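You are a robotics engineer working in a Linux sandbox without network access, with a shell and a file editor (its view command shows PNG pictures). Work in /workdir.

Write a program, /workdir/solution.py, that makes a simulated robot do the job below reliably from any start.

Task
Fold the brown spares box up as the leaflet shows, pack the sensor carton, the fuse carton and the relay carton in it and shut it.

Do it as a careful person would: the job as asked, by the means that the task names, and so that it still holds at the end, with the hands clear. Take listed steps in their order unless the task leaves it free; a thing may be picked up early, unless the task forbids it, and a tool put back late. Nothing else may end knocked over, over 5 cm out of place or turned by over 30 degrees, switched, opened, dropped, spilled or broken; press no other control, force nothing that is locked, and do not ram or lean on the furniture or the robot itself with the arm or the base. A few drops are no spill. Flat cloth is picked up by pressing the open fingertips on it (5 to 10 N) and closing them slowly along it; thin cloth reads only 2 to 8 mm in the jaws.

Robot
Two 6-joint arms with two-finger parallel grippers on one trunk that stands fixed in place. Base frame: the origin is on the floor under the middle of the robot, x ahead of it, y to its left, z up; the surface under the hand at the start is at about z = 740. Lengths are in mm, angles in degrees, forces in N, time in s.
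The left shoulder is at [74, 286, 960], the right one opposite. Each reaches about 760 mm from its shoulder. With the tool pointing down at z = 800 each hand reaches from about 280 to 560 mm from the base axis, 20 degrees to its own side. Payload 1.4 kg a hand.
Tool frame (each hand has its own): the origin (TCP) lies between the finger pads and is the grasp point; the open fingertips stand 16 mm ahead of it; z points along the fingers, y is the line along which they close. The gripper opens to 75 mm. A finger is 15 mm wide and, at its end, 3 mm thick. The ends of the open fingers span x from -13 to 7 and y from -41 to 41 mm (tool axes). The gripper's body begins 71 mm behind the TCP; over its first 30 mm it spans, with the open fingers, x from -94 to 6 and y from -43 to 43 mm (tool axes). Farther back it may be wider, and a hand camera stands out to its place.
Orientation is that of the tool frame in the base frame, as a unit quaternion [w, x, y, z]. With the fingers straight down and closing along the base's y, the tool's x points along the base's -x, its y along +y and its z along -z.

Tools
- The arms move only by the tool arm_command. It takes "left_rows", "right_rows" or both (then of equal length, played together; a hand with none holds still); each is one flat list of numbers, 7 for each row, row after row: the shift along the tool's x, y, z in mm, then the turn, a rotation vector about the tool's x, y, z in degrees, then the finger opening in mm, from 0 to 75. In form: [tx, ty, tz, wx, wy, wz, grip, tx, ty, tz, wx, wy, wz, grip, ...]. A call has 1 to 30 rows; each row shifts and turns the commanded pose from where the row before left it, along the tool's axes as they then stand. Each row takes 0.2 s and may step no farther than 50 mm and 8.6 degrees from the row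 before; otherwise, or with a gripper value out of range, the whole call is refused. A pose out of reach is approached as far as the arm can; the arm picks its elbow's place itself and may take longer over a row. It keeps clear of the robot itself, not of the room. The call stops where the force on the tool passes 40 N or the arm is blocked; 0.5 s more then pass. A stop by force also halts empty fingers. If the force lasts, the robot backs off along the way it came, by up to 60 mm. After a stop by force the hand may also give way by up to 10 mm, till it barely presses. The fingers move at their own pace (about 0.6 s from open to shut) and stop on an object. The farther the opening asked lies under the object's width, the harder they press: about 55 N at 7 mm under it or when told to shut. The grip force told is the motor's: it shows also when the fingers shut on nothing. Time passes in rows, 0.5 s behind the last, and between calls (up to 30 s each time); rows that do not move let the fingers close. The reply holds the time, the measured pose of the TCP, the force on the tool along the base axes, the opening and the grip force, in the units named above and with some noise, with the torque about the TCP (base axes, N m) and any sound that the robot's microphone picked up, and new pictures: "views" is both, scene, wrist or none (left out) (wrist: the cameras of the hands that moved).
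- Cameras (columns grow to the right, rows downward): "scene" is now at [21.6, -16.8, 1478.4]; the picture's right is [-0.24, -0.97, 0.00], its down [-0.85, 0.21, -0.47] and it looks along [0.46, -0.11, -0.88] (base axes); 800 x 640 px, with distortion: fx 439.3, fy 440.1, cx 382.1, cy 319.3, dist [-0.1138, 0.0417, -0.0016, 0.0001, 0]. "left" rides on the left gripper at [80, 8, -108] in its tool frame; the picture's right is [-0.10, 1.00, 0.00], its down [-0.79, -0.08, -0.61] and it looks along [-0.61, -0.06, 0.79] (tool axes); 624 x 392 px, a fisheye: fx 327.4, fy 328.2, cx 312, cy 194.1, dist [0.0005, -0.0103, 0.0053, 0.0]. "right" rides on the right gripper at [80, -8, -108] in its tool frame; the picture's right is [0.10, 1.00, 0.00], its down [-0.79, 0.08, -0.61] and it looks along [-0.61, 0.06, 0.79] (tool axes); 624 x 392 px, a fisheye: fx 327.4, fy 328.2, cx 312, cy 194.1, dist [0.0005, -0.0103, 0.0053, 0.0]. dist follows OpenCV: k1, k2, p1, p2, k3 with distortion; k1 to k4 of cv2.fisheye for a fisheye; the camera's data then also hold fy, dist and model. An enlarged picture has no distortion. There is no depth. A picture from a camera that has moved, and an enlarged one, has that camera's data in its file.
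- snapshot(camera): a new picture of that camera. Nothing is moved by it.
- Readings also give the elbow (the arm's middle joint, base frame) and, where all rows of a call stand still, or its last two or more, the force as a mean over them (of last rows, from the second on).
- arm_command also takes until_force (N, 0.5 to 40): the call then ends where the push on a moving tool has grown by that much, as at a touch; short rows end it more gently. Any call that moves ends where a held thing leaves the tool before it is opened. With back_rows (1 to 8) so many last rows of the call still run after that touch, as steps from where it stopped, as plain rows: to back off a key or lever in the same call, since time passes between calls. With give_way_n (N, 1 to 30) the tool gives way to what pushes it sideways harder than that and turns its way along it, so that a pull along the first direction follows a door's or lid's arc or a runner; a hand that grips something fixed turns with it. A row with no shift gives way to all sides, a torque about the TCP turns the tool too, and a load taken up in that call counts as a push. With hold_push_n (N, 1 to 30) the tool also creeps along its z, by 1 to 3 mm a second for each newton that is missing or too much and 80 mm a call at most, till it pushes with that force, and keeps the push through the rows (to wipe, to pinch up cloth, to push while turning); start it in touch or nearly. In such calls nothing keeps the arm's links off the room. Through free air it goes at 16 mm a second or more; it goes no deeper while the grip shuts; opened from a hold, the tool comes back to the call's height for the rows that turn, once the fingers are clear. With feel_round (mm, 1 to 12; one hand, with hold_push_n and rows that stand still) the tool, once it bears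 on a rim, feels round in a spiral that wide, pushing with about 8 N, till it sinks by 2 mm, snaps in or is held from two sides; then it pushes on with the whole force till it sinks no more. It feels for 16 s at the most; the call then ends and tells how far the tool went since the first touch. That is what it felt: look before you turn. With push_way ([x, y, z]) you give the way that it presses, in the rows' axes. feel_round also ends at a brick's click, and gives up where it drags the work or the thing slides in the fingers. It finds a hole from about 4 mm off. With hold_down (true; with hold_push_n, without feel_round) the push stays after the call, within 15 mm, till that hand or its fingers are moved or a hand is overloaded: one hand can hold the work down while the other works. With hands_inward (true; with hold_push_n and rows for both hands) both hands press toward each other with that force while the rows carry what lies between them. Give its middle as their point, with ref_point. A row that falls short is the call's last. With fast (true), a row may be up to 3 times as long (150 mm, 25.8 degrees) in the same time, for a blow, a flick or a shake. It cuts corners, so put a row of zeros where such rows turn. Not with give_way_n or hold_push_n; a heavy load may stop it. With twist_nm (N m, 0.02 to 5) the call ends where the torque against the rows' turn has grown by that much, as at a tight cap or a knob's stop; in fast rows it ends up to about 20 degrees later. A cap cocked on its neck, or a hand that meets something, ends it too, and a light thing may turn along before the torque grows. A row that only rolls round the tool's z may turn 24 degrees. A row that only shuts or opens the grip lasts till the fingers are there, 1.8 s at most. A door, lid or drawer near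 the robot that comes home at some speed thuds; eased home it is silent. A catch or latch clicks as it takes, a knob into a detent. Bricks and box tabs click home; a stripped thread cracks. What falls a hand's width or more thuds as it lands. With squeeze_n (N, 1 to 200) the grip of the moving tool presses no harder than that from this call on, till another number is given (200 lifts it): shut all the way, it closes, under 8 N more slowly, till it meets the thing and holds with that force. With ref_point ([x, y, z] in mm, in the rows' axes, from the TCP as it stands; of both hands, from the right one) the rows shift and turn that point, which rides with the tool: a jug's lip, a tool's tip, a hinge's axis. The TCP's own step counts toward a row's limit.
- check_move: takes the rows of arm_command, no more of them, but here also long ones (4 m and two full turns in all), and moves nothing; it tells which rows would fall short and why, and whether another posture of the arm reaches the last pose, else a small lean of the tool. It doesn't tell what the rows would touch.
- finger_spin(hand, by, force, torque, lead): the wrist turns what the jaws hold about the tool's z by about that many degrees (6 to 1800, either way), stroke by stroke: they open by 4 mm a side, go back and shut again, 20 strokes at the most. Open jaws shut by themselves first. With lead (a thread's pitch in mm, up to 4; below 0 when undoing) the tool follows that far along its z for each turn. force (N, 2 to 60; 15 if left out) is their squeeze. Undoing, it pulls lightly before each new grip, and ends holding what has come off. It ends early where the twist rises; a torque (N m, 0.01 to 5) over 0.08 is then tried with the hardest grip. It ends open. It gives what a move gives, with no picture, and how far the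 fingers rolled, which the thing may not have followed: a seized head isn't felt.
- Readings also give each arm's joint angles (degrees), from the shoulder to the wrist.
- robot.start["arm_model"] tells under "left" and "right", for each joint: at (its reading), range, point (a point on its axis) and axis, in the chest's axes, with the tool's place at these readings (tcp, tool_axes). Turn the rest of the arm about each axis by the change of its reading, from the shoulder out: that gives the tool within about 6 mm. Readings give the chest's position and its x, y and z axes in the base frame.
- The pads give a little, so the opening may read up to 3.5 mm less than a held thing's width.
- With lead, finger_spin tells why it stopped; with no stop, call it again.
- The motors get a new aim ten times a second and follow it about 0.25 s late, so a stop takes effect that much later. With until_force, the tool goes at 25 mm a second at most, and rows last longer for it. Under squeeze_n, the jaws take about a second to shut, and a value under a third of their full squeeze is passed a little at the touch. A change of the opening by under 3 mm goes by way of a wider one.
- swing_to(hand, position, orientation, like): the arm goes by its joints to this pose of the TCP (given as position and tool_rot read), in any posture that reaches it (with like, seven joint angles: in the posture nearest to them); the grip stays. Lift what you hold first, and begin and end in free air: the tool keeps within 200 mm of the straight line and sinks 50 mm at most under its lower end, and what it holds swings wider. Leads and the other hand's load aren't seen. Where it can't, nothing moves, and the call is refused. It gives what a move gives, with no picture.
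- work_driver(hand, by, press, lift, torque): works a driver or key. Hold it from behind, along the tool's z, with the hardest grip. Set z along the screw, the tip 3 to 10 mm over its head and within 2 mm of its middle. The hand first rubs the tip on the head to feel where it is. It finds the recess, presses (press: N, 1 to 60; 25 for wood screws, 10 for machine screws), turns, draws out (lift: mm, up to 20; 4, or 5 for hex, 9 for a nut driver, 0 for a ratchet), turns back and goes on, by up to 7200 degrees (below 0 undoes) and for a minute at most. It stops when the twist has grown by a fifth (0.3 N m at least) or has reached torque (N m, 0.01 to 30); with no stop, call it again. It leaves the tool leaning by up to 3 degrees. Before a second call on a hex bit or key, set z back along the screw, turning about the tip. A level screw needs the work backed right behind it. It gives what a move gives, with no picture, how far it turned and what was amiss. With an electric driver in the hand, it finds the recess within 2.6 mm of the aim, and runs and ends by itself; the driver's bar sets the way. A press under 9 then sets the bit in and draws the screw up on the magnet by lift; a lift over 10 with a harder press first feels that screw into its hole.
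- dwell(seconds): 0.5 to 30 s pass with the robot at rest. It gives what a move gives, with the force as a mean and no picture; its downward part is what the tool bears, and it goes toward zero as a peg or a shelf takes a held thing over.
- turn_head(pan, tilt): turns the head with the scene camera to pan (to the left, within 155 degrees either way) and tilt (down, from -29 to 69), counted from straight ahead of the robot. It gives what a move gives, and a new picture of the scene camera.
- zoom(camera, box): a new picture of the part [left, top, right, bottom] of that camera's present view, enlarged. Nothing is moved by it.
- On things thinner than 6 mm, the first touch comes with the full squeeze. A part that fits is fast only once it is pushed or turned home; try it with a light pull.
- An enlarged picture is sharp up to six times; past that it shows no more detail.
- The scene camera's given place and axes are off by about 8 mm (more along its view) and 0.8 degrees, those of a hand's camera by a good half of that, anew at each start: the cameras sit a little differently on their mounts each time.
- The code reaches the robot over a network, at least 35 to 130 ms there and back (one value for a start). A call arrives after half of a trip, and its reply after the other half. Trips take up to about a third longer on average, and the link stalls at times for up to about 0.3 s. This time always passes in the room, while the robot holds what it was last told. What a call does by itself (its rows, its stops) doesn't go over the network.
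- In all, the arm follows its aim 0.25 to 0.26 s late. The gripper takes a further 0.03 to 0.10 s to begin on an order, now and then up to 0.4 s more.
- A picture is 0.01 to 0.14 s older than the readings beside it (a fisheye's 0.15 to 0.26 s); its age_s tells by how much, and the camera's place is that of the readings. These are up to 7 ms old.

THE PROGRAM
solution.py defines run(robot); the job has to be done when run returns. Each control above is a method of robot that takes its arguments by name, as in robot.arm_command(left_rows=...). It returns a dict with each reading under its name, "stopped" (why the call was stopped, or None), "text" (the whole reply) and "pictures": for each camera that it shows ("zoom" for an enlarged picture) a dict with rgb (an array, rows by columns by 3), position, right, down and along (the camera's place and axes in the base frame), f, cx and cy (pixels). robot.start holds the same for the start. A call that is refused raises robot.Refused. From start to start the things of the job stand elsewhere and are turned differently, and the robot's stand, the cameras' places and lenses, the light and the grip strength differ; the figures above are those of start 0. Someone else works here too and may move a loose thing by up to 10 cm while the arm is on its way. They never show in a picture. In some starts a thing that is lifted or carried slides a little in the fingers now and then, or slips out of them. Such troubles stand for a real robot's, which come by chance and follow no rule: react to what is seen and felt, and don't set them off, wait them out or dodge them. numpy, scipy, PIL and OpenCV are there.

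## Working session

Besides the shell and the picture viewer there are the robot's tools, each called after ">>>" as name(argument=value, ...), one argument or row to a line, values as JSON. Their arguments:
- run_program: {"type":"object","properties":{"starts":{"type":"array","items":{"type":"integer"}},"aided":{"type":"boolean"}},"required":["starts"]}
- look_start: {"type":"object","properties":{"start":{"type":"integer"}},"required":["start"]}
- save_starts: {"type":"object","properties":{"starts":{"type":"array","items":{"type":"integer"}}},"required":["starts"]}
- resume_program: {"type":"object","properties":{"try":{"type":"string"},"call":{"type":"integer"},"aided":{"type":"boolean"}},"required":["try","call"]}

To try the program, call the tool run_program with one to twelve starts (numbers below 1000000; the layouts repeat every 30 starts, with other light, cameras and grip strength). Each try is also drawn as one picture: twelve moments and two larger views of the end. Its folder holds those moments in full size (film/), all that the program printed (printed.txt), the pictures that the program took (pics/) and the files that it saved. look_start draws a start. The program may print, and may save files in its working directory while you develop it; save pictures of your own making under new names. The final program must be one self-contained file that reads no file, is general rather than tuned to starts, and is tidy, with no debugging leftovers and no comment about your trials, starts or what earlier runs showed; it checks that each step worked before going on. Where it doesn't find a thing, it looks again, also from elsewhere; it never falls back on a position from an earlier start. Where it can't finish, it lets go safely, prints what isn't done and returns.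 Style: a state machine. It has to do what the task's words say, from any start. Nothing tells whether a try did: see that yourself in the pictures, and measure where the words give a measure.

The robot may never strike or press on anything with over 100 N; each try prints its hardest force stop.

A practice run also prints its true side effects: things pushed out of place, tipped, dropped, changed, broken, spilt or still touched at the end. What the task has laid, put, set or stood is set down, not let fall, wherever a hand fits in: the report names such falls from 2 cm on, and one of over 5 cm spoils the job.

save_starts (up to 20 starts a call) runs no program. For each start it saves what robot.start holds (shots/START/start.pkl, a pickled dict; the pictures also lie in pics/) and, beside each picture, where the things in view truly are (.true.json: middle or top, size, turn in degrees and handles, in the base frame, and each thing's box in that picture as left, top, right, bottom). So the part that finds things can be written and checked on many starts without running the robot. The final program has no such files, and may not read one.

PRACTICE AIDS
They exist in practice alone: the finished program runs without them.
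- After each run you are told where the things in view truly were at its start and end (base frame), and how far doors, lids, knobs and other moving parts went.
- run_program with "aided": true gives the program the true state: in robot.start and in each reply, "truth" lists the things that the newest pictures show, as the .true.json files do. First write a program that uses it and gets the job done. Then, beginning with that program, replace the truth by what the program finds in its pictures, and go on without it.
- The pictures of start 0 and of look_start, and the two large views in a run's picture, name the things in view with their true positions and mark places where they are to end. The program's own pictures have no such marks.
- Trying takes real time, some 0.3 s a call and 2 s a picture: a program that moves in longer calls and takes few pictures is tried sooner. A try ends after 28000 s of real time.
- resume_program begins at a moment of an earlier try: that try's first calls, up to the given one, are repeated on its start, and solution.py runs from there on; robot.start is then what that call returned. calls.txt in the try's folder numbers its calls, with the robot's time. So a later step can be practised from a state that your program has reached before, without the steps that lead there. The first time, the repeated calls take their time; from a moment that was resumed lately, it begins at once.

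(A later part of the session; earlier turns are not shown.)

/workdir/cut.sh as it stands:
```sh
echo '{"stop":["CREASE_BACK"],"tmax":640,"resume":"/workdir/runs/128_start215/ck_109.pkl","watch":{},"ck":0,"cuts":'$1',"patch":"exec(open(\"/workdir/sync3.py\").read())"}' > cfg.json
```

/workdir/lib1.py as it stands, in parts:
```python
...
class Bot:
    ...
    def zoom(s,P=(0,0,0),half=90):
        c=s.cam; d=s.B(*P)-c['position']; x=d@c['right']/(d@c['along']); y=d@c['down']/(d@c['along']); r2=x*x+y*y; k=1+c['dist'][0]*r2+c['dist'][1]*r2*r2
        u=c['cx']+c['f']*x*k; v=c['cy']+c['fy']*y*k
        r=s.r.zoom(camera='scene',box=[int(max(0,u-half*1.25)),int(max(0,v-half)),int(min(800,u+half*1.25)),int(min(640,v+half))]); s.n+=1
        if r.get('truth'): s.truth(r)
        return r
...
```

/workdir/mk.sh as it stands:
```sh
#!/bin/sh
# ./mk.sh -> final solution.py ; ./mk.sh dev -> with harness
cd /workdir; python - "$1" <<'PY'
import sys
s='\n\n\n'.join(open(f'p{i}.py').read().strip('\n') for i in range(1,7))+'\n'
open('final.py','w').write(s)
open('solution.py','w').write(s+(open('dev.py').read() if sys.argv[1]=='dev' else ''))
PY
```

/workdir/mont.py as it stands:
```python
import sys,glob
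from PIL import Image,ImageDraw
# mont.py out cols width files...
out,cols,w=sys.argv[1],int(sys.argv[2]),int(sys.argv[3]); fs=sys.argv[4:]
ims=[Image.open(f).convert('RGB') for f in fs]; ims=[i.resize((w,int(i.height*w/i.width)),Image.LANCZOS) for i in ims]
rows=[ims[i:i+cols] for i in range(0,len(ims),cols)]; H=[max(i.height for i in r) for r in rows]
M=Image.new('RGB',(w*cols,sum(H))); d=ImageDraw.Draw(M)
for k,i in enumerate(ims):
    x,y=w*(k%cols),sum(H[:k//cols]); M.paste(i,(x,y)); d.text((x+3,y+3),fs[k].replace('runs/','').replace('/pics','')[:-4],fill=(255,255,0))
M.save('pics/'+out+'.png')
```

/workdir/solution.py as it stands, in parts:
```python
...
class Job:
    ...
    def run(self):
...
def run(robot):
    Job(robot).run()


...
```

```bash
cd /workdir && cat p6.py
```

```text
# -------------------------------------------------------- the state machine

class State(Enum):
    SURVEY = 'finding the blank and the cartons'
    CLEAR = 'making room for the work'
    PLACE = 'laying the blank in front of the robot'
    CALIBRATE = 'measuring the hands against the blank'
    CREASE_SIDES = 'creasing the sides'
    RAISE_SIDES = 'raising the sides'
    FOLD_EARS = 'folding the ears in'
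    CREASE_FRONT = 'creasing the front wall'
    ROLL_FRONT = 'raising the front wall and rolling it over the ears'
    LOCK_FRONT = 'locking the tabs'
    CREASE_BACK = 'creasing the back wall'
    FOLD_WINGS = "folding the lid's wings"
    FOLD_FLAP = "folding the lid's flap"
    RAISE_BACK = 'raising the back wall and the lid'
    PACK = 'packing the cartons'
    SHUT = 'shutting the lid'
    DONE = 'done'


FLAP_SPOT, SHUTTING_SPOT = np.array([390, 110, -91]), np.array([390, -20, -90])
EDGE_GRIPS = ((70, 8, 15), (70, 8, 15), (0, 12, 17), (0, 12, 17), (70, 6, 17), (70, 10, 13))
FRONT_FREE = dict.fromkeys(('front', 'top', 'inner'), (0, 93))
LID_LOW = {'back': (0, 36)}
LID_FREE = {'back': (0, 96), 'lid': (-6, 99)}


def side_hinges(side):
    return {('side', side): (0, 111), **{('ear', side, end): (-81, 120) for end in (BACK, FRONT)}}


class GiveUp(Exception):
    """A step has failed too often."""


class Job:
    """Each state's method returns the next state. It returns None after it has
    acted, so that the same state tests the result."""

    def __init__(self, robot):
        self.hands = Hands(robot)
        self.scene = Scene(robot, self.hands)
        self.state, self.tries = State.SURVEY, Counter()
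        self.creased, self.set_down = set(), set()
        self.lid_pressed = False
        self.pending = None

    @property
    def box(self):
        return self.scene.box

    def attempt(self, action, limit):
        """Count a try at an action; returns how many went before."""
        self.tries[action] += 1
        if self.tries[action] > limit:
            raise GiveUp
        return self.tries[action] - 1

    def expect(self, hinges=None, place=None, angles=None):
        """Note what the coming move should change, for the look that follows it."""
        box = self.box.changed(angles or {})
        box = box if place is None else box.moved(place)
        self.pending = hinges, (box if box != self.box else None)

    def is_at(self, place, distance, angle):
        offset = self.box.place - place
        return np.hypot(*offset[:2]) < distance and abs(wrap(offset[2])) < angle

    def is_packed(self, name):
        """A carton that has slipped on its way is taken up again, as long as that may still succeed."""
        return (name in self.set_down or self.tries['pack', name] > 5) and self.scene.is_in_slot(name)

    def carry(self, move, goal):
        """Set the box elsewhere, with the hand that is not needed out of its way."""
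        self.attempt(('carry', self.state), 9)
        self.expect({'back': (0, 96)}, goal)
        idle = RIGHT if move is carry_by_side else LEFT
        self.hands.player(ROBOT_FRAME, idle)([Way((300, 330, 200), pointing(90, 20, 180))])
        move(self.hands, self.box, goal)

    def survey(self):
        self.scene.survey(self.attempt('survey', 3))
        return State.CLEAR

    def clear(self):
        scene = self.scene
        if self.tries['clear']:
            scene.stand_back()
            view = scene.wide_view()
            scene.box = view.search_box(self.box)
            scene.find_cartons(CARTONS, view)
        names = [name for name, carton in scene.cartons.items() if in_the_way(scene, carton_solid(carton))]
        if not names:
            return State.PLACE
        self.attempt('clear', 12)
        name = min(names, key=lambda name: scene.cartons[name][0])
        move_carton(self.hands, scene, name, parking_place(scene, name), LIFTED)
        return None

    def place(self):
        goal, slack = self.scene.folding_spot, 1 + self.tries['slide'] / 10
        if self.tries['slide'] and self.is_at(goal, 16 * slack, 5 * slack):
            return State.CALIBRATE
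        self.attempt('slide', 10)
        self.expect()
        if not self.is_at(goal, 16, 5):
            self.expect(place=slide_blank(self.hands, self.scene, goal))
        return None

    def calibrate(self):
        before = self.box.place
        replies = view_blank(self.hands, self.box, self.attempt('calibrate', 4))
        self.scene.look()
        if not self.is_at(before, 4, 2):
            return State.PLACE
        return State.CREASE_SIDES if self.scene.calibrate(replies) == len(replies) else None

    def crease_sides(self):
        if len(self.creased) == 2:
            return State.RAISE_SIDES
        if not self.creased and not self.is_at(self.scene.folding_spot, 40, 14):
            return State.PLACE
        self.expect()
        if self.creased:
            self.attempt('crease from below', 4)
            side, = self.creased
            raised = crease_from_below(self.hands, self.scene, side)
        else:
            attempt = self.attempt('crease by edge', 10)
            side = RIGHT if attempt % 2 else LEFT
            raised = crease_by_edge(self.hands, self.scene, side, *EDGE_GRIPS[attempt % len(EDGE_GRIPS)])
        if raised:
            self.creased.add(-side)
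            self.box['side', -side] = 10
        else:
            self.creased.clear()
        return None

    def raise_sides(self):
        for side in SIDES:
            if self.box['side', side] < 78:
                self.attempt(('side', side), 4)
                self.expect(side_hinges(side), angles={
                    ('side', side): 90, ('ear', side, BACK): -35, ('ear', side, FRONT): -35})
                return raise_side(self.hands, self.box, side)
        return State.FOLD_EARS

    def fold_ears(self):
        for side in SIDES:
            ends = [end for end in (BACK, FRONT) if self.box['ear', side, end] < 68]
            if ends:
                self.expect(side_hinges(side), angles={('ear', side, end): 80 for end in ends})
                return fold_ears(self.hands, self.box, side, ends, self.attempt(('ears', side), 4))
        return State.CREASE_FRONT

    def crease_front(self):
        if self.box['front'] > 15:
            return State.ROLL_FRONT
        self.attempt('crease front', 3)
        goal = self.scene.folding_spot
        self.expect({'front': (0, 45), **side_hinges(RIGHT), **side_hinges(LEFT)}, goal, {'front': 24})
        return crease_wall(self.hands, self.box, FRONT, 60, goal)

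    def roll_front(self):
        if self.hands.clicks >= 2 or self.box['front'] > 80:
            return State.LOCK_FRONT
        if min(self.box['side', side] for side in SIDES) < 86 - self.tries['square']:
            self.expect({('side', side): (60, 111) for side in SIDES})
            return square_sides(self.hands, self.box, self.attempt('square', 6))
        if not self.is_at(self.scene.folding_spot + [12, 0, 0], 28, 12):
            return self.carry(carry_by_side, self.scene.folding_spot + [4, 0, 0])
        if self.attempt('roll', 6):
            self.scene.measure_front()
        self.expect(FRONT_FREE, angles=ROLLED)
        self.hands.clicks = 0
        roll_front(self.hands, self.box)
        return close_front(self.hands, self.box)

    def lock_front(self):
        if self.hands.clicks >= 2:
            self.box.update(ROLLED)
            return State.CREASE_BACK
        if self.box['front'] < 80:
            return State.ROLL_FRONT
        self.expect(FRONT_FREE, angles=ROLLED)
        attempt = self.attempt('seat', 8)
        if attempt % 2:
            straddle_front(self.hands, self.box)
            return close_front(self.hands, self.box)
        return seat_tabs(self.hands, self.box, (0, 40, -40)[attempt % 3])

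    def crease_back(self):
        spot = np.array([max(345, self.scene.front + 80), self.scene.folding_spot[1], 0])
        if self.box['x'] > spot[0] + 25:
            return self.carry(carry_by_side, spot)
        for side in SIDES:
            ear = ('ear', side, BACK)
            if self.box[ear] < 85 - self.tries[ear]:
                self.expect({ear: (0, 120), **LID_LOW})
                return fold_ears(self.hands, self.box, side, [BACK], self.attempt(ear, 4))
        if self.box['back'] > 8:
            return State.FOLD_WINGS
        goal = self.scene.wing_spot
        self.expect(LID_LOW, goal, {'back': 14})
        return crease_wall(self.hands, self.box, BACK, 38 + 4 * self.attempt('crease back', 4), goal)

    def fold_wings(self):
        for side in SIDES:
            wing = ('wing', side)
            if self.box[wing] > 86 - self.tries['overfold', side]:
                continue
            if not self.is_at(self.scene.wing_spot, 40, 12):
                return self.carry(carry_by_side, self.scene.wing_spot)
            self.expect({wing: (0, 129), **LID_LOW}, angles={wing: 80})
            play = self.hands.player(self.box.frame, side)
            if self.box[wing] > 36:
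                return overfold_tab(self.hands, play, 188, 24, 24, 4 + 4 * self.attempt(('overfold', side), 4))
            self.attempt(wing, 4)
            return bend_lid_tab(play, 188, 10, 24, 1.0)
        return State.FOLD_FLAP

    def fold_flap(self):
        if not self.is_at(FLAP_SPOT, 35, 10):
            return self.carry(carry_by_side, FLAP_SPOT)
        angle = self.box['flap']
        if angle > 59 or self.tries['overfold flap'] == 3:
            return State.RAISE_BACK
        self.expect({'flap': (0, 111), **LID_LOW}, angles={'flap': 55})
        play = self.hands.player(sideways(self.box, LID_HINGE + LID_LENGTH - LID_HALF_WIDTH))
        if angle > 36:
            return overfold_tab(self.hands, play, -15, 5, 44 - 3 * self.attempt('overfold flap', 3), 3)
        return bend_lid_tab(play, -15, 62, 5, 1.3 + 0.1 * self.attempt('flap', 4))

    def raise_back(self):
        if self.box['back'] + self.box['lid'] > 40:
            return State.PACK
        self.attempt('raise lid', 3)
        self.expect(LID_FREE, angles={'back': 46, 'lid': 10})
        return raise_lid(self.hands, self.box)

    def pack(self):
        names = [name for name in SLOTS if not self.is_packed(name)]
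        if not names:
            return State.SHUT
        name, goal = names[0], np.array([385, self.scene.folding_spot[1], 0])
        if not self.is_at(goal, 300, 60):
            return self.carry(carry_by_side, goal)
        self.scene.find_cartons([name])
        self.attempt(('pack', name), 9)
        self.expect()
        if -10 < self.scene.gap_to_box(name) < 50:
            side = LEFT if self.scene.cartons[name][1] > self.box['y'] else RIGHT
            return drag_carton(self.hands, self.scene, name, side)
        if not self.is_at(goal, 45, 15):
            return self.carry(carry_by_front, goal)
        slot = apply(self.box.frame, (SLOTS[name], 0, 0))
        self.set_down.discard(name)
        if move_carton(self.hands, self.scene, name, (*slot[:2], self.box['yaw']), OVER_WALL):
            self.set_down.add(name)
        return None

    def shut(self):
        angle = self.box['back'] + self.box['lid']
        if self.lid_pressed and angle > 174:
            return State.DONE
        self.lid_pressed = False
        if not self.is_at(SHUTTING_SPOT, *((100, 25) if angle > 163 else (35, 10))):
            return self.carry(carry_by_front, SHUTTING_SPOT)
        if angle > 163:
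            self.attempt('press lid', 5)
            self.expect(LID_FREE, angles={'back': 87, 'lid': 93})
            self.lid_pressed = press_lid_home(self.hands, self.box)
            return self.hands.wait(4)
        attempt, flap = self.attempt('shut', 9), self.box['flap']
        self.expect({**LID_FREE, 'flap': (10, 90)}, angles={'back': 87, 'lid': 86, 'flap': 88})
        lower_lid(self.hands, self.box)
        self.box.update(back=55, lid=45)
        return steer_flap(self.hands, self.box, PINCHING if attempt % 2 and flap < 60 else tucking(flap))

    def step(self):
        """Look at what the last move has done, then let the present state act."""
        try:
            if self.pending:
                self.scene.look(*self.pending)
                self.pending = None
            self.state = getattr(self, self.state.name.lower())() or self.state
        except (Trouble, self.hands.robot.Refused) as trouble:
            print(f'Trouble while {self.state.value}: {trouble}')
            self.recover()
            self.attempt(('trouble', self.state), 8)

    def recover(self):
        for _ in range(3):
            try:
                return self.hands.let_go()
            except Trouble as trouble:
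                print(f'Trouble while letting go: {trouble}')
        raise GiveUp

    def run(self):
        try:
            while self.state is not State.DONE:
                self.step()
            print('The box is folded, packed and shut.')
        except GiveUp:
            states = list(State)
            print('Not done:', '; '.join(state.value for state in states[states.index(self.state):-1]))


def run(robot):
    Job(robot).run()
```

```bash
cd /workdir && sh cut.sh '[]' && ./mk.sh dev && cat p2.py | sed -n 150,360p
```

```text
        joints = self.nearest_joints(way.tip, way.axes)
        if joints is None:
            raise Trouble(f'the {self.name} hand cannot reach {np.round(way.tip)}')
        self.drift = np.clip(self.drift + (joints - self.joints) / 0.12, -1, 1)
        self.way, self.joints = way, joints
        lever = self.forward(joints)[1][:3]
        lead = lever.T @ way.push / 1000 / JOINT_STIFFNESS
        excess = max(1, np.linalg.norm(lever @ lead) / MAX_TOOL_LEAD,
                     np.degrees(np.abs(lead).max()) / MAX_JOINT_LEAD)
        joints = joints + np.degrees(lead) / excess + JOINT_FRICTION * self.drift - JOINT_DROOP
        pose = self.forward(np.clip(joints, JOINT_LOW - 2, JOINT_HIGH + 2))[0]
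        return frame(origin=max(0, -body_gap(pose)) * X) @ pose

    def step_to(self, pose):
        """The shift of the TCP (base axes) and the turn (tool axes) from the last aim."""
        shift = apply(pose, -TIP * Z) - apply(self.aim, -TIP * Z)
        return shift, turn_vector(self.aim[:3, :3].T @ pose[:3, :3])

    def rows_needed(self, pose):
        shift, rotation = self.step_to(pose)
        return 1 + int(max(np.linalg.norm(shift) / 49.5, np.linalg.norm(rotation) / 8.5))

    def rows_to(self, pose, count):
        shift, rotation = self.step_to(pose)
        axes, self.aim = self.aim[:3, :3], pose
        return [Row([*(axes @ turn(rotation, row / count)).T @ shift / count,
                     *rotation / count, np.clip(self.way.grip, 0, 75)], self.way) for row in range(count)]


class Hands:
    """Moves both arms along way points."""

    ROW_SHIFT, ROW_TURN, ROW_PUSH, ROWS_PER_CALL = 25.0, 6.0, 8.0, 30

    def __init__(self, robot):
        self.robot, self.reply = robot, robot.start
        self.arms = {side: Arm(side, robot.start) for side in SIDES}
        self.clicks = 0
        self.laden = None
        self.fell_short = False
        self.astray = set()

    def plan(self, paths):
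        rows = {side: [] for side in paths}
        for index in range(max(map(len, paths.values()))):
            legs, count = {}, 1
            for side, path in paths.items():
                start = self.arms[side].way
                end = self.arms[side].resolve(path[min(index, len(path) - 1)])
                rotation = turn_vector(start.axes.T @ end.axes)
                legs[side] = start, end, rotation
                count = max(count, np.linalg.norm(end.tip - start.tip) / self.ROW_SHIFT,
                            np.linalg.norm(rotation) / self.ROW_TURN,
                            np.linalg.norm(end.push - start.push) / self.ROW_PUSH)
            for part in span(0, count, 1) / count:
                aims = {side: self.arms[side].aim_for(Way(
                    start.tip + (end.tip - start.tip) * part, start.axes @ turn(rotation, part),
                    start.grip + (end.grip - start.grip) * part,
                    start.push + (end.push - start.push) * part))
                    for side, (start, end, rotation) in legs.items()}
                needed = max(self.arms[side].rows_needed(aim) for side, aim in aims.items())
                for side, aim in aims.items():
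                    rows[side] += self.arms[side].rows_to(aim, needed)
        return rows

    def follow(self, paths, work=np.eye(4), jolts=1, easings=8, **options):
        """Play each hand's way points, given in the frame `work`, side by side. Where a jolt stops
        a pressing hand, or card that eases in the jaws is taken for a loss, the rest is tried again."""
        paths = {side: [carried(way, work) for way in path] for side, path in paths.items() if path}
        paths = {**{side: [STILL] for side, arm in self.arms.items() if arm.way.push.any()}, **paths}
        before = {side: dict(vars(self.arms[side])) for side in paths}
        try:
            rows = self.plan(paths)
        except Trouble:
            for side in paths:
                vars(self.arms[side]).update(before[side])
            raise
        total = max(map(len, rows.values()))
        for first in range(0, total, self.ROWS_PER_CALL):
            last = first + self.ROWS_PER_CALL
            stop = self.send({side: rows[side][first:last] for side in rows}, options if last >= total else {})
            if not stop:
                continue
            where = re.search(r'row (\d+)', stop)
            if where:
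                rest = {side: [row.way for row in rows[side][first + int(where[1]) - 1:]] for side in rows}
                pressing = any(np.linalg.norm(path[0].push) > 8 for path in rest.values() if path)
                if 'the force' in stop and pressing and jolts:
                    return self.follow(rest, jolts=jolts - 1, easings=easings, **options)
                if 'held thing left' in stop and not self.laden and easings:
                    return self.follow(rest, jolts=jolts, easings=easings - 1, **options)
            raise Trouble(stop)
        if self.fell_short:
            raise Trouble('a hand fell short of its way')
        return None

    def send(self, rows, options):
        """Play these rows; returns why they were stopped, if they were."""
        lists = {self.arms[side].name + '_rows': np.ravel([row.numbers for row in rows[side]]).tolist()
                 for side in rows}
        try:
            self.reply = self.robot.arm_command(**lists, **options)
        except self.robot.Refused as refusal:
            stop = str(refusal)
        else:
            self.clicks += (self.reply.get('heard') or '').count('click')
            for side in rows:
                if f'{self.arms[side].name} hand out of reach' in self.reply['text']:
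                    self.fell_short = True
                    self.astray.add(side)
            stop = self.reply['stopped']
        if stop:
            self.astray.update(SIDES)
            for arm in self.arms.values():
                arm.restart(self.reply)
        return stop

    def player(self, work, side=RIGHT):
        """A function that plays paths written for the right hand leading and the
        left one helping; with side LEFT it plays their mirror image."""
        def play(lead=(), helper=(), **options):
            self.follow({side: [mirror(way, side) for way in lead],
                         -side: [mirror(way, side) for way in helper]}, work, **options)
        return play

    def both(self, path, work, **options):
        """The right hand follows the path and the left one its mirror image."""
        self.player(work)(path, [mirror(way, LEFT) for way in path], **options)

    def wait(self, seconds):
        self.reply = self.robot.dwell(seconds=seconds)

    def tip(self, side, spot=(0, 0, 0)):
        """Where a spot of the hand (tool axes) has come to rest."""
        return apply(self.arms[side].true_pose(self.reply), spot)

    def height(self, side, spot=(0, 0, 0)):
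        return self.tip(side, spot)[2] - TABLE

    def correct_height(self, side, surface):
        """Where a pressing fingertip reads well below the surface, correct the readings and say so."""
        error = surface - self.height(side)
        if error > 4:
            self.arms[side].base_error = self.arms[side].base_error + error * Z
        return error > 4

    def opening(self, side):
        return self.reply[self.arms[side].name + '_grip_width']

    def squeeze(self, side):
        return self.reply[self.arms[side].name + '_gripper_force']

    def resume_aims(self):
        """After rows that were cut short, an arm's commanded pose is known only roughly.
        In free air, give it its aim outright."""
        while self.astray:
            arm = self.arms[self.astray.pop()]
            rotation = np.radians(turn_vector(arm.aim[:3, :3]))
            half = np.linalg.norm(rotation) / 2
            try:
                self.reply = self.robot.swing_to(
                    hand=arm.name, position=apply(arm.aim, -TIP * Z).tolist(),
                    orientation=np.r_[np.cos(half), rotation * np.sin(half) / (2 * half)].tolist(),
                    like=self.reply[arm.name + '_joint angles'])
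            except self.robot.Refused:
                arm.restart(self.reply)

    def let_go(self):
        """Set down what is carried, stop pushing, open the fingers and draw them clear."""
        self.fell_short = False
        if self.laden:
            tip, axes, grip, _ = self.arms[self.laden].way
            side, self.laden = self.laden, None
            if self.squeeze(side) > HOLDING:
                self.follow({side: [Way((*tip[:2], z), axes, grip) for z in span(tip[2], TABLE, 6)]})
        paths = {}
        for side, arm in self.arms.items():
            tip, axes, grip, _ = arm.way
            wide, back = min(75, self.opening(side) + 20), tip - 40 * axes[:, 2]
            paths[side] = [Way(tip, axes, grip), Way(tip, axes, wide), STILL, Way(back, axes, wide),
                           Way((*back[:2], np.clip(back[2], TABLE + 110, TABLE + 220)), axes, wide)]
        self.follow(paths)
        self.resume_aims()
```

>>> resume_program(
  try="128_start215",
  call=109,
  aided=true,
)

```text
start 215: the program ran to its end; ended at 390 s after 14 calls; force stops 0; side effects: none; picture: runs/152_start215/film.png
truly, at the start (base frame, mm): brown spares box middle [416.0, -90.0, 741.0], turned -98.0 degrees; sensor carton middle [332.0, 180.0, 752.0], turned -178.0 degrees; brown spares box inside top [417.0, -90.0, 743.0], turned -98.0 degrees; fuse carton middle [456.0, -465.0, 750.0], turned -34.0 degrees; relay carton middle [484.0, -305.0, 753.0], turned 138.0 degrees; brown spares box left front ear middle [341.0, 42.0, 741.0], turned to 0.0 degrees (shut 90.0, open 0.0); brown spares box right front ear middle [309.0, -197.0, 741.0], turned to 0.0 degrees (shut 90.0, open 0.0); brown spares box right side middle [399.0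, -209.0, 741.0], turned to 0.0 degrees (shut 90.0, open 0.0); brown spares box inner wall middle [282.0, -72.0, 741.0], turned to 0.0 degrees (shut 90.0, open 0.0); brown spares box wall top middle [304.0, -75.0, 741.0], turned to -0.0 degrees (shut 90.0, open 0.0); brown spares box front wall middle [326.0, -78.0, 741.0], turned to -0.0 degrees (shut 90.0, open 0.0); brown spares box left side middle [432.0, 30.0, 741.0], turned to 0.0 degrees (shut 90.0, open 0.0); brown spares box right back ear middle [489.0, -221.0, 741.0], turned to 0.0 degrees (shut 90.0, open 0.0); brown spares box right lid wing middle [578.0, -224.0, 741.0], turned to 0.0 degrees (shut 90.0, open 0.0); brown spares box left back ear middle [521.0, 17.0, 741.0], turned to 0.0 degrees (shut 90.0, open 0.0); brown spares box back wall middle [506.0, -102.0, 741.0], turned to -0.0 degrees (shut 90.0, open 0.0)
truly, at the end (base frame, mm): brown spares box middle [394.0, -1.0, 742.0], turned -91.0 degrees; sensor carton middle [352.0, 331.0, 752.0], turned -90.0 degrees; brown spares box inside top [396.0, -1.0, 743.0], turned -91.0 degrees; fuse carton middle [456.0, -465.0, 750.0], turned -34.0 degrees; relay carton middle [354.0, -347.0, 753.0], turned 91.0 degrees; brown spares box right side middle [392.0, -102.0, 761.0], turned to 90.7 degrees (shut 90.0, open 0.0); brown spares box left side middle [396.0, 100.0, 761.0], turned to 91.8 degrees (shut 90.0, open 0.0); brown spares box right front ear middle [324.0, -77.0, 760.0], turned to 89.5 degrees (shut 90.0, open 0.0); brown spares box right back ear middle [462.0, -81.0, 760.0], turned to 86.7 degrees (shut 90.0, open 0.0); brown spares box left front ear middle [327.0, 78.0, 760.0], turned to 89.5 degrees (shut 90.0, open 0.0);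 brown spares box left back ear middle [465.0, 77.0, 760.0], turned to 87.1 degrees (shut 90.0, open 0.0); brown spares box wall top middle [325.0, 0.0, 780.0], turned to 85.4 degrees (shut 90.0, open 0.0); brown spares box inner wall middle [329.0, 0.0, 761.0], turned to 93.5 degrees (shut 90.0, open 0.0); brown spares box front wall middle [322.0, 0.0, 761.0], turned to 89.2 degrees (shut 90.0, open 0.0); brown spares box right lid wing middle [571.0, -115.0, 742.0], turned to 1.3 degrees (shut 90.0, open 0.0); brown spares box left lid wing middle [575.0, 108.0, 742.0], turned to 1.2 degrees (shut 90.0, open 0.0)
truly, parts that move: brown spares box left front ear turns from 90 (shut) to 0 (open) degrees: 0 at the start, 0 to 93.4 on the way, 89.5 at the end; brown spares box right front ear turns from 90 (shut) to 0 (open) degrees: 0 at the start, 0 to 93.7 on the way, 89.5 at the end; brown spares box right side turns from 90 (shut) to 0 (open) degrees: 0 at the start, 0 to 90.7 on the way, 90.7 at the end; brown spares box inner wall turns from 90 (shut) to 0 (open) degrees: 0 at the start, 0 to 108.1 on the way, 93.5 at the end; brown spares box wall top turns from 90 (shut) to 0 (open) degrees: -0 at the start, -0 to 98 on the way, 85.4 at the end; brown spares box front wall turns from 90 (shut) to 0 (open) degrees: -0 at the start, -0 to 90.8 on the way, 89.2 at the end; brown spares box left side turns from 90 (shut) to 0 (open) degrees: 0 at the start, 0 to 92.4 on the way, 91.8 at the end; brown spares box right back ear turns from 90 (shut) to 0 (open) degrees: 0 at the start, 0 to 86.9 on the way, 86.7 at the end
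Not done: creasing the back wall; folding the lid's wings; folding the lid's flap; raising the back wall and the lid; packing the cartons; shutting the lid
CREASE_BACK t390 {'clear': 2, 'crease by edge': 2}
```

```bash
cd /workdir && cut -c1-260 runs/152_start215/log.txt | tail -40; cat sync.py; cat sync3.py
```

```text
  .110 arm_ t352 r[198 -17 110] e[0 2 0] F[ 0 0 -3] g0/42 l[-196 -20 109] e[ 0 1 -1] F[ 0 0 -3] g0/45 RS=90 LS=92 RFE=84 LFE=88 RBE=87 LBE=87 FW=26 s[352, 331, 752, 0, 0] f[456, -465, 750, 56, 0] r[354, -347, 753, 1, 0] box[400   5   0] tilt0
  .111 zoom t352  
 look True 0.96 [405.   3.  -0.] [ 5. -2. -0.] RS=89/90 LS=92/92
== ROLL_FRONT roll 0 t352 ck109
  .112 arm_ t359 r[ 35 -162 18] e[0 4 0] F[-1 0 3] g0/42 l[-36 9 0] e[-1 -3 -3] F[-3 1 22] g0/44 
  .113 arm_ t365 r[ 36 -79 65] e[ 1 -6 0] F[ 4 -6 0] g0/42 l[-36 9 0] e[-1 -3 -3] F[-3 1 21] g0/45 RFE=89 FW=80 WT=7 IW=6
  .114 arm_ t370 r[ 37 -63 34] e[ 2 0 -9] F[-1 1 8] g48/1 l[-35 11 -1] e[ 0 -1 -4] F[-4 1 22] g0/44 RFE=94 LFE=93 FW=91 WT=92 IW=11 box[402   4   1] tilt0
  .115 arm_ t373 r[ 38 -62 3] e[ 3 5 -12] F[1 0 8] g26/12 l[-34 10 0] e[ 1 -2 -3] F[-3 -1 16] g0/44 RFE=91 WT=98 IW=55 box[400   3   0] tilt0
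  .116 arm_ t374 r[ 36 -63 3] e[ 2 6 -7] F[-1 7 5] g26/3 l[-34 10 0] e[ 1 -2 -3] F[-3 -1 15] g0/45 LFE=91
  .117 arm_ t377 r[ 38 -72 5] e[ 3 -4 -6] F[-2 3 -4] g9/57 l[-31 7 0] e[ 4 -5 -3] F[-1 -2 14] g0/44 WT=72 IW=108 box[395   0  -1] tilt0
  .118 arm_ t379 l[-31 16 74] e[4 4 1] F[ 0 -2 -2] g0/45 box[395   0  -1] tilt1
  .119 arm_ t382 l[-70 -76 38] e[-2 -3 -3] F[-4 0 23] g0/45 WT=74 box[394   0  -1] tilt1
  .120 arm_ t385 r[ 32 -70 92] e[-3 3 1] F[ 2 1 -3] g27/0 l[-70 -75 37] e[-2 -2 -4] F[-4 0 21] g0/44 !heard: click, click WT=85 IW=94 box[394  -1  -1] tilt0
  .121 arm_ t386 l[-61 -65 98] e[7 8 7] F[ 0 0 -1] g0/45 
  .122 arm_ t390 r[198 -19 111] e[0 0 1] F[ 0 -6 0] g27/0 l[-198 -20 112] e[-1 1 2] F[ 0 -5 0] g0/44 
  .123 zoom t390  
 look True 0.98 [400.  -3.  -1.] [ 6. -2. -0.] FW=87/89 WT=0/85 IW=0/94
job.hands.reply=robot.start
for a in job.hands.arms.values():
    a.way=a.way._replace(grip=robot.start[a.name+'_grip_width']); a.restart(robot.start)
job.hands.astray.update(SIDES); job.hands.resume_aims()
job.state=State.LOCK_FRONT; job.hands.clicks=0; job.expect(FRONT_FREE, angles=ROLLED)
def _mk(job,spy,cuts):
    follow=job.hands.follow; st={'k':0,'roll':0}
    def _follow(paths,*a,**k):
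        r=job.tries['roll']
        if r!=st['roll']: st.update(roll=r,k=0)
        if 0<r<=len(cuts) and any(f.name=='roll_front' and 'Job' not in str(f) and f.line and ('raise_front' in f.line or 'play(' in f.line) for f in _tb.extract_stack()) and 'jolts' not in k:
            st['k']+=1
            if st['k']==cuts[r-1][0]:
                p=list(paths[RIGHT]); follow({**paths,RIGHT:p[:int(len(p)*cuts[r-1][1])]},*a,**k); raise Trouble('cut')
        return follow(paths,*a,**k)
    job.hands.follow=_follow
    mf=job.scene.measure_front
    def _mf():
        import time; t=time.process_time(); before=dict(job.box); mf(); b=job.box
        _pk.dump((before,[({**v.lens},v.camera) for v in [job.scene.view,*map(job.scene.hand_view,SIDES)]],dict(spy.ang),spy.place),open(f'mf_{spy.n}.pkl','wb'))
        _log(' FRONT',b['front'],round(b['top']+b['inner']),'true',spy.ang['FW'],spy.ang['WT'],spy.ang['IW'],'cpu',round(time.process_time()-t,1))
    job.scene.measure_front=_mf
_mk(job,spy,_CFG['cuts'])
```

```bash
cd /workdir && ./mk.sh && python -m pyflakes solution.py 2>&1 | head; awk 'length>120' solution.py | wc -l; wc -l solution.py; grep -n "open(\|pickle\|truth\|print(" solution.py; python - <<'E'
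import glob,subprocess
fs=[]
for d in sorted(glob.glob('runs/147_start*')):
    z=sorted(glob.glob(d+'/pics/*zoom.png'))
    if len(z)>4: fs+= [z[-4],z[-1]]
print(len(fs))
subprocess.run(['python','mont.py','a','6','320']+fs)
E
```

```text
python3.13: No module named pyflakes
0
1974 solution.py
1951:            print(f'Trouble while {self.state.value}: {trouble}')
1960:                print(f'Trouble while letting go: {trouble}')
1967:            print('The box is folded, packed and shut.')
1970:            print('Not done:', '; '.join(state.value for state in states[states.index(self.state):-1]))
24
```

>>> run_program(
  starts=[236,237,238,239,240,241,242,243,244,245,246,247],
)

```text
start 236: the program ran to its end; ended at 726 s after 235 calls; force stops 1, the hardest at 40 N; side effects: none; picture: runs/153_start236/film.png
truly, at the start (base frame, mm): brown spares box middle [447.0, 65.0, 741.0], turned -90.0 degrees; sensor carton middle [587.0, 365.0, 752.0], turned -167.0 degrees; brown spares box inside top [449.0, 65.0, 743.0], turned -90.0 degrees; fuse carton middle [517.0, -192.0, 750.0], turned 70.0 degrees; relay carton middle [412.0, -191.0, 753.0], turned -111.0 degrees; brown spares box left front ear middle [355.0, 185.0, 741.0], turned to 0.0 degrees (shut 90.0, open 0.0); brown spares box right front ear middle [356.0, -56.0, 741.0], turned to 0.0 degrees (shut 90.0, open 0.0); brown spares box left side middle [447.0, 185.0, 741.0], turned to 0.0 degrees (shut 90.0, open 0.0); brown spares box right side middle [447.0, -56.0, 741.0], turned to 0.0 degrees (shut 90.0, open 0.0); brown spares box front wall middle [356.0, 64.0, 741.0], turned to -0.0 degrees (shut 90.0, open 0.0); brown spares box wall top middle [334.0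, 64.0, 741.0], turned to -0.0 degrees (shut 90.0, open 0.0); brown spares box inner wall middle [312.0, 64.0, 741.0], turned to 0.0 degrees (shut 90.0, open 0.0); brown spares box left back ear middle [537.0, 185.0, 741.0], turned to 0.0 degrees (shut 90.0, open 0.0); brown spares box right back ear middle [537.0, -56.0, 741.0], turned to 0.0 degrees (shut 90.0, open 0.0); brown spares box back wall middle [538.0, 65.0, 741.0], turned to -0.0 degrees (shut 90.0, open 0.0); brown spares box left lid wing middle [626.0, 176.0, 741.0], turned to 0.0 degrees (shut 90.0, open 0.0)
truly, at the end (base frame, mm): brown spares box middle [382.0, -5.0, 741.0], turned -176.0 degrees; sensor carton middle [441.0, 1.0, 755.0], turned -175.0 degrees; brown spares box inside top [382.0, -7.0, 743.0], turned -176.0 degrees; brown spares box wall top middle [377.0, 63.0, 780.0], turned to 84.8 degrees (shut 90.0, open 0.0); brown spares box front wall middle [377.0, 66.0, 761.0], turned to 89.2 degrees (shut 90.0, open 0.0); brown spares box back wall middle [387.0, -78.0, 761.0], turned to 86.8 degrees (shut 90.0, open 0.0); brown spares box inner wall middle [377.0, 59.0, 762.0], turned to 94.0 degrees (shut 90.0, open 0.0); brown spares box lid flap middle [378.0, 55.0, 761.0], turned to 84.8 degrees (shut 90.0, open 0.0); brown spares box lid middle [383.0, -12.0, 778.0], turned to 94.5 degrees (shut 90.0, open 0.0); brown spares box right lid wing middle [288.0, -17.0, 764.0], turned to 97.8 degrees (shut 90.0, open 0.0); brown spares box right side middle [281.0, -13.0, 761.0], turned to 91.0 degrees (shut 90.0, open 0.0); brown spares box left lid wing middle [478.0, -3.0, 764.0], turned to 96.5 degrees (shut 90.0, open 0.0); brown spares box left side middle [483.0, 2.0, 761.0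], turned to 89.2 degrees (shut 90.0, open 0.0)
truly, parts that move: brown spares box left front ear turns from 90 (shut) to 0 (open) degrees: 0 at the start, -73.2 to 157.7 on the way, 89.5 at the end; brown spares box right front ear turns from 90 (shut) to 0 (open) degrees: 0 at the start, -74.2 to 156.2 on the way, 89.5 at the end; brown spares box left side turns from 90 (shut) to 0 (open) degrees: 0 at the start, 0 to 158.9 on the way, 89.2 at the end; brown spares box right side turns from 90 (shut) to 0 (open) degrees: 0 at the start, -0.1 to 159.2 on the way, 91 at the end; brown spares box front wall turns from 90 (shut) to 0 (open) degrees: -0 at the start, -0.1 to 90.6 on the way, 89.2 at the end; brown spares box wall top turns from 90 (shut) to 0 (open) degrees: -0 at the start, -0 to 97.8 on the way, 84.8 at the end; brown spares box inner wall turns from 90 (shut) to 0 (open) degrees: 0 at the start, 0 to 109 on the way, 94 at the end; brown spares box left back ear turns from 90 (shut) to 0 (open) degrees: 0 at the start, -73.1 to 158.6 on the way, 89.4 at the end
The box is folded, packed and shut.

start 237: the program ran to its end; ended at 748 s after 241 calls; force stops 1, the hardest at 40 N; side effects: none; picture: runs/153_start237/film.png
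truly, at the start (base frame, mm): brown spares box middle [336.0, 51.0, 741.0], turned -76.0 degrees; sensor carton middle [435.0, 256.0, 752.0], turned -15.0 degrees; brown spares box inside top [338.0, 52.0, 743.0], turned -76.0 degrees; fuse carton middle [317.0, -216.0, 750.0], turned 12.0 degrees; relay carton middle [465.0, -239.0, 753.0], turned -84.0 degrees; brown spares box left side middle [307.0, 168.0, 741.0], turned to 0.0 degrees (shut 90.0, open 0.0); brown spares box left front ear middle [218.0, 146.0, 741.0], turned to 0.0 degrees (shut 90.0, open 0.0); brown spares box right side middle [365.0, -66.0, 741.0], turned to 0.0 degrees (shut 90.0, open 0.0); brown spares box left back ear middle [394.0, 190.0, 741.0], turned to 0.0 degrees (shut 90.0, open 0.0); brown spares box front wall middle [248.0, 29.0, 741.0], turned to -0.0 degrees (shut 90.0, open 0.0); brown spares box right front ear middle [276.0, -88.0, 741.0], turned to 0.0 degrees (shut 90.0, open 0.0); brown spares box back wall middle [424.0, 73.0, 741.0], turned to -0.0 degrees (shut 90.0, open 0.0); brown spares box wall top middle [226.0, 24.0, 741.0], turned to -0.0 degrees (shut 90.0, open 0.0); brown spares box inner wall middle [205.0, 19.0, 741.0], turned to -0.0 degrees (shut 90.0, open 0.0); brown spares box right back ear middle [452.0, -44.0, 741.0], turned to 0.0 degrees (shut 90.0, open 0.0); brown spares box left lid wing middle [483.0, 202.0, 741.0], turned to 0.0 degrees (shut 90.0, open 0.0)
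truly, at the end (base frame, mm): brown spares box middle [386.0, -3.0, 741.0], turned -176.0 degrees; sensor carton middle [444.0, -1.0, 755.0], turned 4.0 degrees; brown spares box inside top [387.0, -5.0, 743.0], turned -176.0 degrees; relay carton middle [329.0, -5.0, 756.0], turned -176.0 degrees; brown spares box wall top middle [382.0, 65.0, 780.0], turned to 84.5 degrees (shut 90.0, open 0.0); brown spares box front wall middle [382.0, 68.0, 761.0], turned to 89.2 degrees (shut 90.0, open 0.0); brown spares box back wall middle [391.0, -76.0, 761.0], turned to 86.8 degrees (shut 90.0, open 0.0); brown spares box inner wall middle [382.0, 61.0, 762.0], turned to 94.4 degrees (shut 90.0, open 0.0); brown spares box lid flap middle [382.0, 57.0, 763.0], turned to 85.4 degrees (shut 90.0, open 0.0); brown spares box right back ear middle [312.0, -77.0, 760.0], turned to 89.3 degrees (shut 90.0, open 0.0); brown spares box left front ear middle [460.0, 70.0, 761.0], turned to 89.5 degrees (shut 90.0, open 0.0); brown spares box lid middle [387.0, -11.0, 779.0], turned to 93.8 degrees (shut 90.0, open 0.0); brown spares box left back ear middle [471.0, -66.0, 761.0], turned to 89.2 degrees (shut 90.0, open 0.0); brown spares box right lid wing middle [292.0, -15.0, 765.0], turned to 98.5 degrees (shut 90.0, open 0.0); brown spares box right side middle [285.0, -10.0, 761.0], turned to 90.8 degrees (shut 90.0, open 0.0); brown spares box left lid wing middle [482.0, -2.0, 765.0], turned to 98.2 degrees (shut 90.0, open 0.0)
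truly, parts that move: brown spares box left side turns from 90 (shut) to 0 (open) degrees: 0 at the start, -0.1 to 158.9 on the way, 89 at the end; brown spares box left front ear turns from 90 (shut) to 0 (open) degrees: 0 at the start, -73.3 to 162.4 on the way, 89.5 at the end; brown spares box right side turns from 90 (shut) to 0 (open) degrees: 0 at the start, -0.1 to 158.9 on the way, 90.8 at the end; brown spares box left back ear turns from 90 (shut) to 0 (open) degrees: 0 at the start, -73.3 to 155.6 on the way, 89.2 at the end; brown spares box front wall turns from 90 (shut) to 0 (open) degrees: -0 at the start, -0.1 to 91 on the way, 89.2 at the end; brown spares box right front ear turns from 90 (shut) to 0 (open) degrees: 0 at the start, -73.2 to 154.8 on the way, 89.5 at the end; brown spares box back wall turns from 90 (shut) to 0 (open) degrees: -0 at the start, -0.5 to 90.7 on the way, 86.8 at the end; brown spares box wall top turns from 90 (shut) to 0 (open) degrees: -0 at the start, -0 to 92.3 on the way, 84.5 at the end
The box is folded, packed and shut.

start 238: the program ran to its end; ended at 735 s after 237 calls; force stops 1, the hardest at 40 N; side effects: none; picture: runs/153_start238/film.png
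truly, at the start (base frame, mm): brown spares box middle [374.0, 166.0, 741.0], turned -99.0 degrees; sensor carton middle [493.0, 371.0, 752.0], turned 65.0 degrees; brown spares box inside top [376.0, 166.0, 743.0], turned -99.0 degrees; fuse carton middle [532.0, -59.0, 750.0], turned -78.0 degrees; relay carton middle [409.0, -263.0, 753.0], turned -54.0 degrees; brown spares box right front ear middle [265.0, 62.0, 741.0], turned to 0.0 degrees (shut 90.0, open 0.0); brown spares box right side middle [355.0, 47.0, 741.0], turned to 0.0 degrees (shut 90.0, open 0.0); brown spares box left front ear middle [303.0, 299.0, 741.0], turned to 0.0 degrees (shut 90.0, open 0.0); brown spares box front wall middle [285.0, 180.0, 741.0], turned to -0.0 degrees (shut 90.0, open 0.0); brown spares box wall top middle [262.0, 184.0, 741.0], turned to -0.0 degrees (shut 90.0, open 0.0); brown spares box left side middle [393.0, 285.0, 741.0], turned to 0.0 degrees (shut 90.0, open 0.0); brown spares box inner wall middle [241.0, 187.0, 741.0], turned to -0.0 degrees (shut 90.0, open 0.0); brown spares box right back ear middle [444.0, 33.0, 741.0], turned to 0.0 degrees (shut 90.0, open 0.0); brown spares box left back ear middle [482.0, 270.0, 741.0], turned to 0.0 degrees (shut 90.0, open 0.0); brown spares box back wall middle [464.0, 151.0, 741.0], turned to -0.0 degrees (shut 90.0, open 0.0); brown spares box right lid wing middle [533.0, 28.0, 741.0], turned to 0.0 degrees (shut 90.0, open 0.0)
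truly, at the end (base frame, mm): brown spares box middle [392.0, -19.0, 741.0], turned -175.0 degrees; sensor carton middle [449.0, -12.0, 755.0], turned 5.0 degrees; brown spares box inside top [393.0, -21.0, 743.0], turned -175.0 degrees; fuse carton middle [390.0, -22.0, 753.0], turned -176.0 degrees; relay carton middle [333.0, -26.0, 756.0], turned -176.0 degrees; brown spares box wall top middle [387.0, 49.0, 780.0], turned to 84.1 degrees (shut 90.0, open 0.0); brown spares box front wall middle [387.0, 52.0, 761.0], turned to 89.2 degrees (shut 90.0, open 0.0); brown spares box inner wall middle [387.0, 45.0, 762.0], turned to 94.8 degrees (shut 90.0, open 0.0); brown spares box back wall middle [398.0, -92.0, 761.0], turned to 86.8 degrees (shut 90.0, open 0.0); brown spares box lid flap middle [388.0, 41.0, 762.0], turned to 84.9 degrees (shut 90.0, open 0.0); brown spares box right back ear middle [318.0, -94.0, 761.0], turned to 89.2 degrees (shut 90.0, open 0.0); brown spares box right front ear middle [309.0, 43.0, 761.0], turned to 89.5 degrees (shut 90.0, open 0.0); brown spares box left back ear middle [478.0, -81.0, 761.0], turned to 89.3 degrees (shut 90.0, open 0.0); brown spares box lid middle [393.0, -26.0, 778.0], turned to 94.5 degrees (shut 90.0, open 0.0); brown spares box right lid wing middle [298.0, -32.0, 764.0], turned to 96.3 degrees (shut 90.0, open 0.0); brown spares box right side middle [291.0, -27.0, 761.0], turned to 89.3 degrees (shut 90.0, open 0.0)
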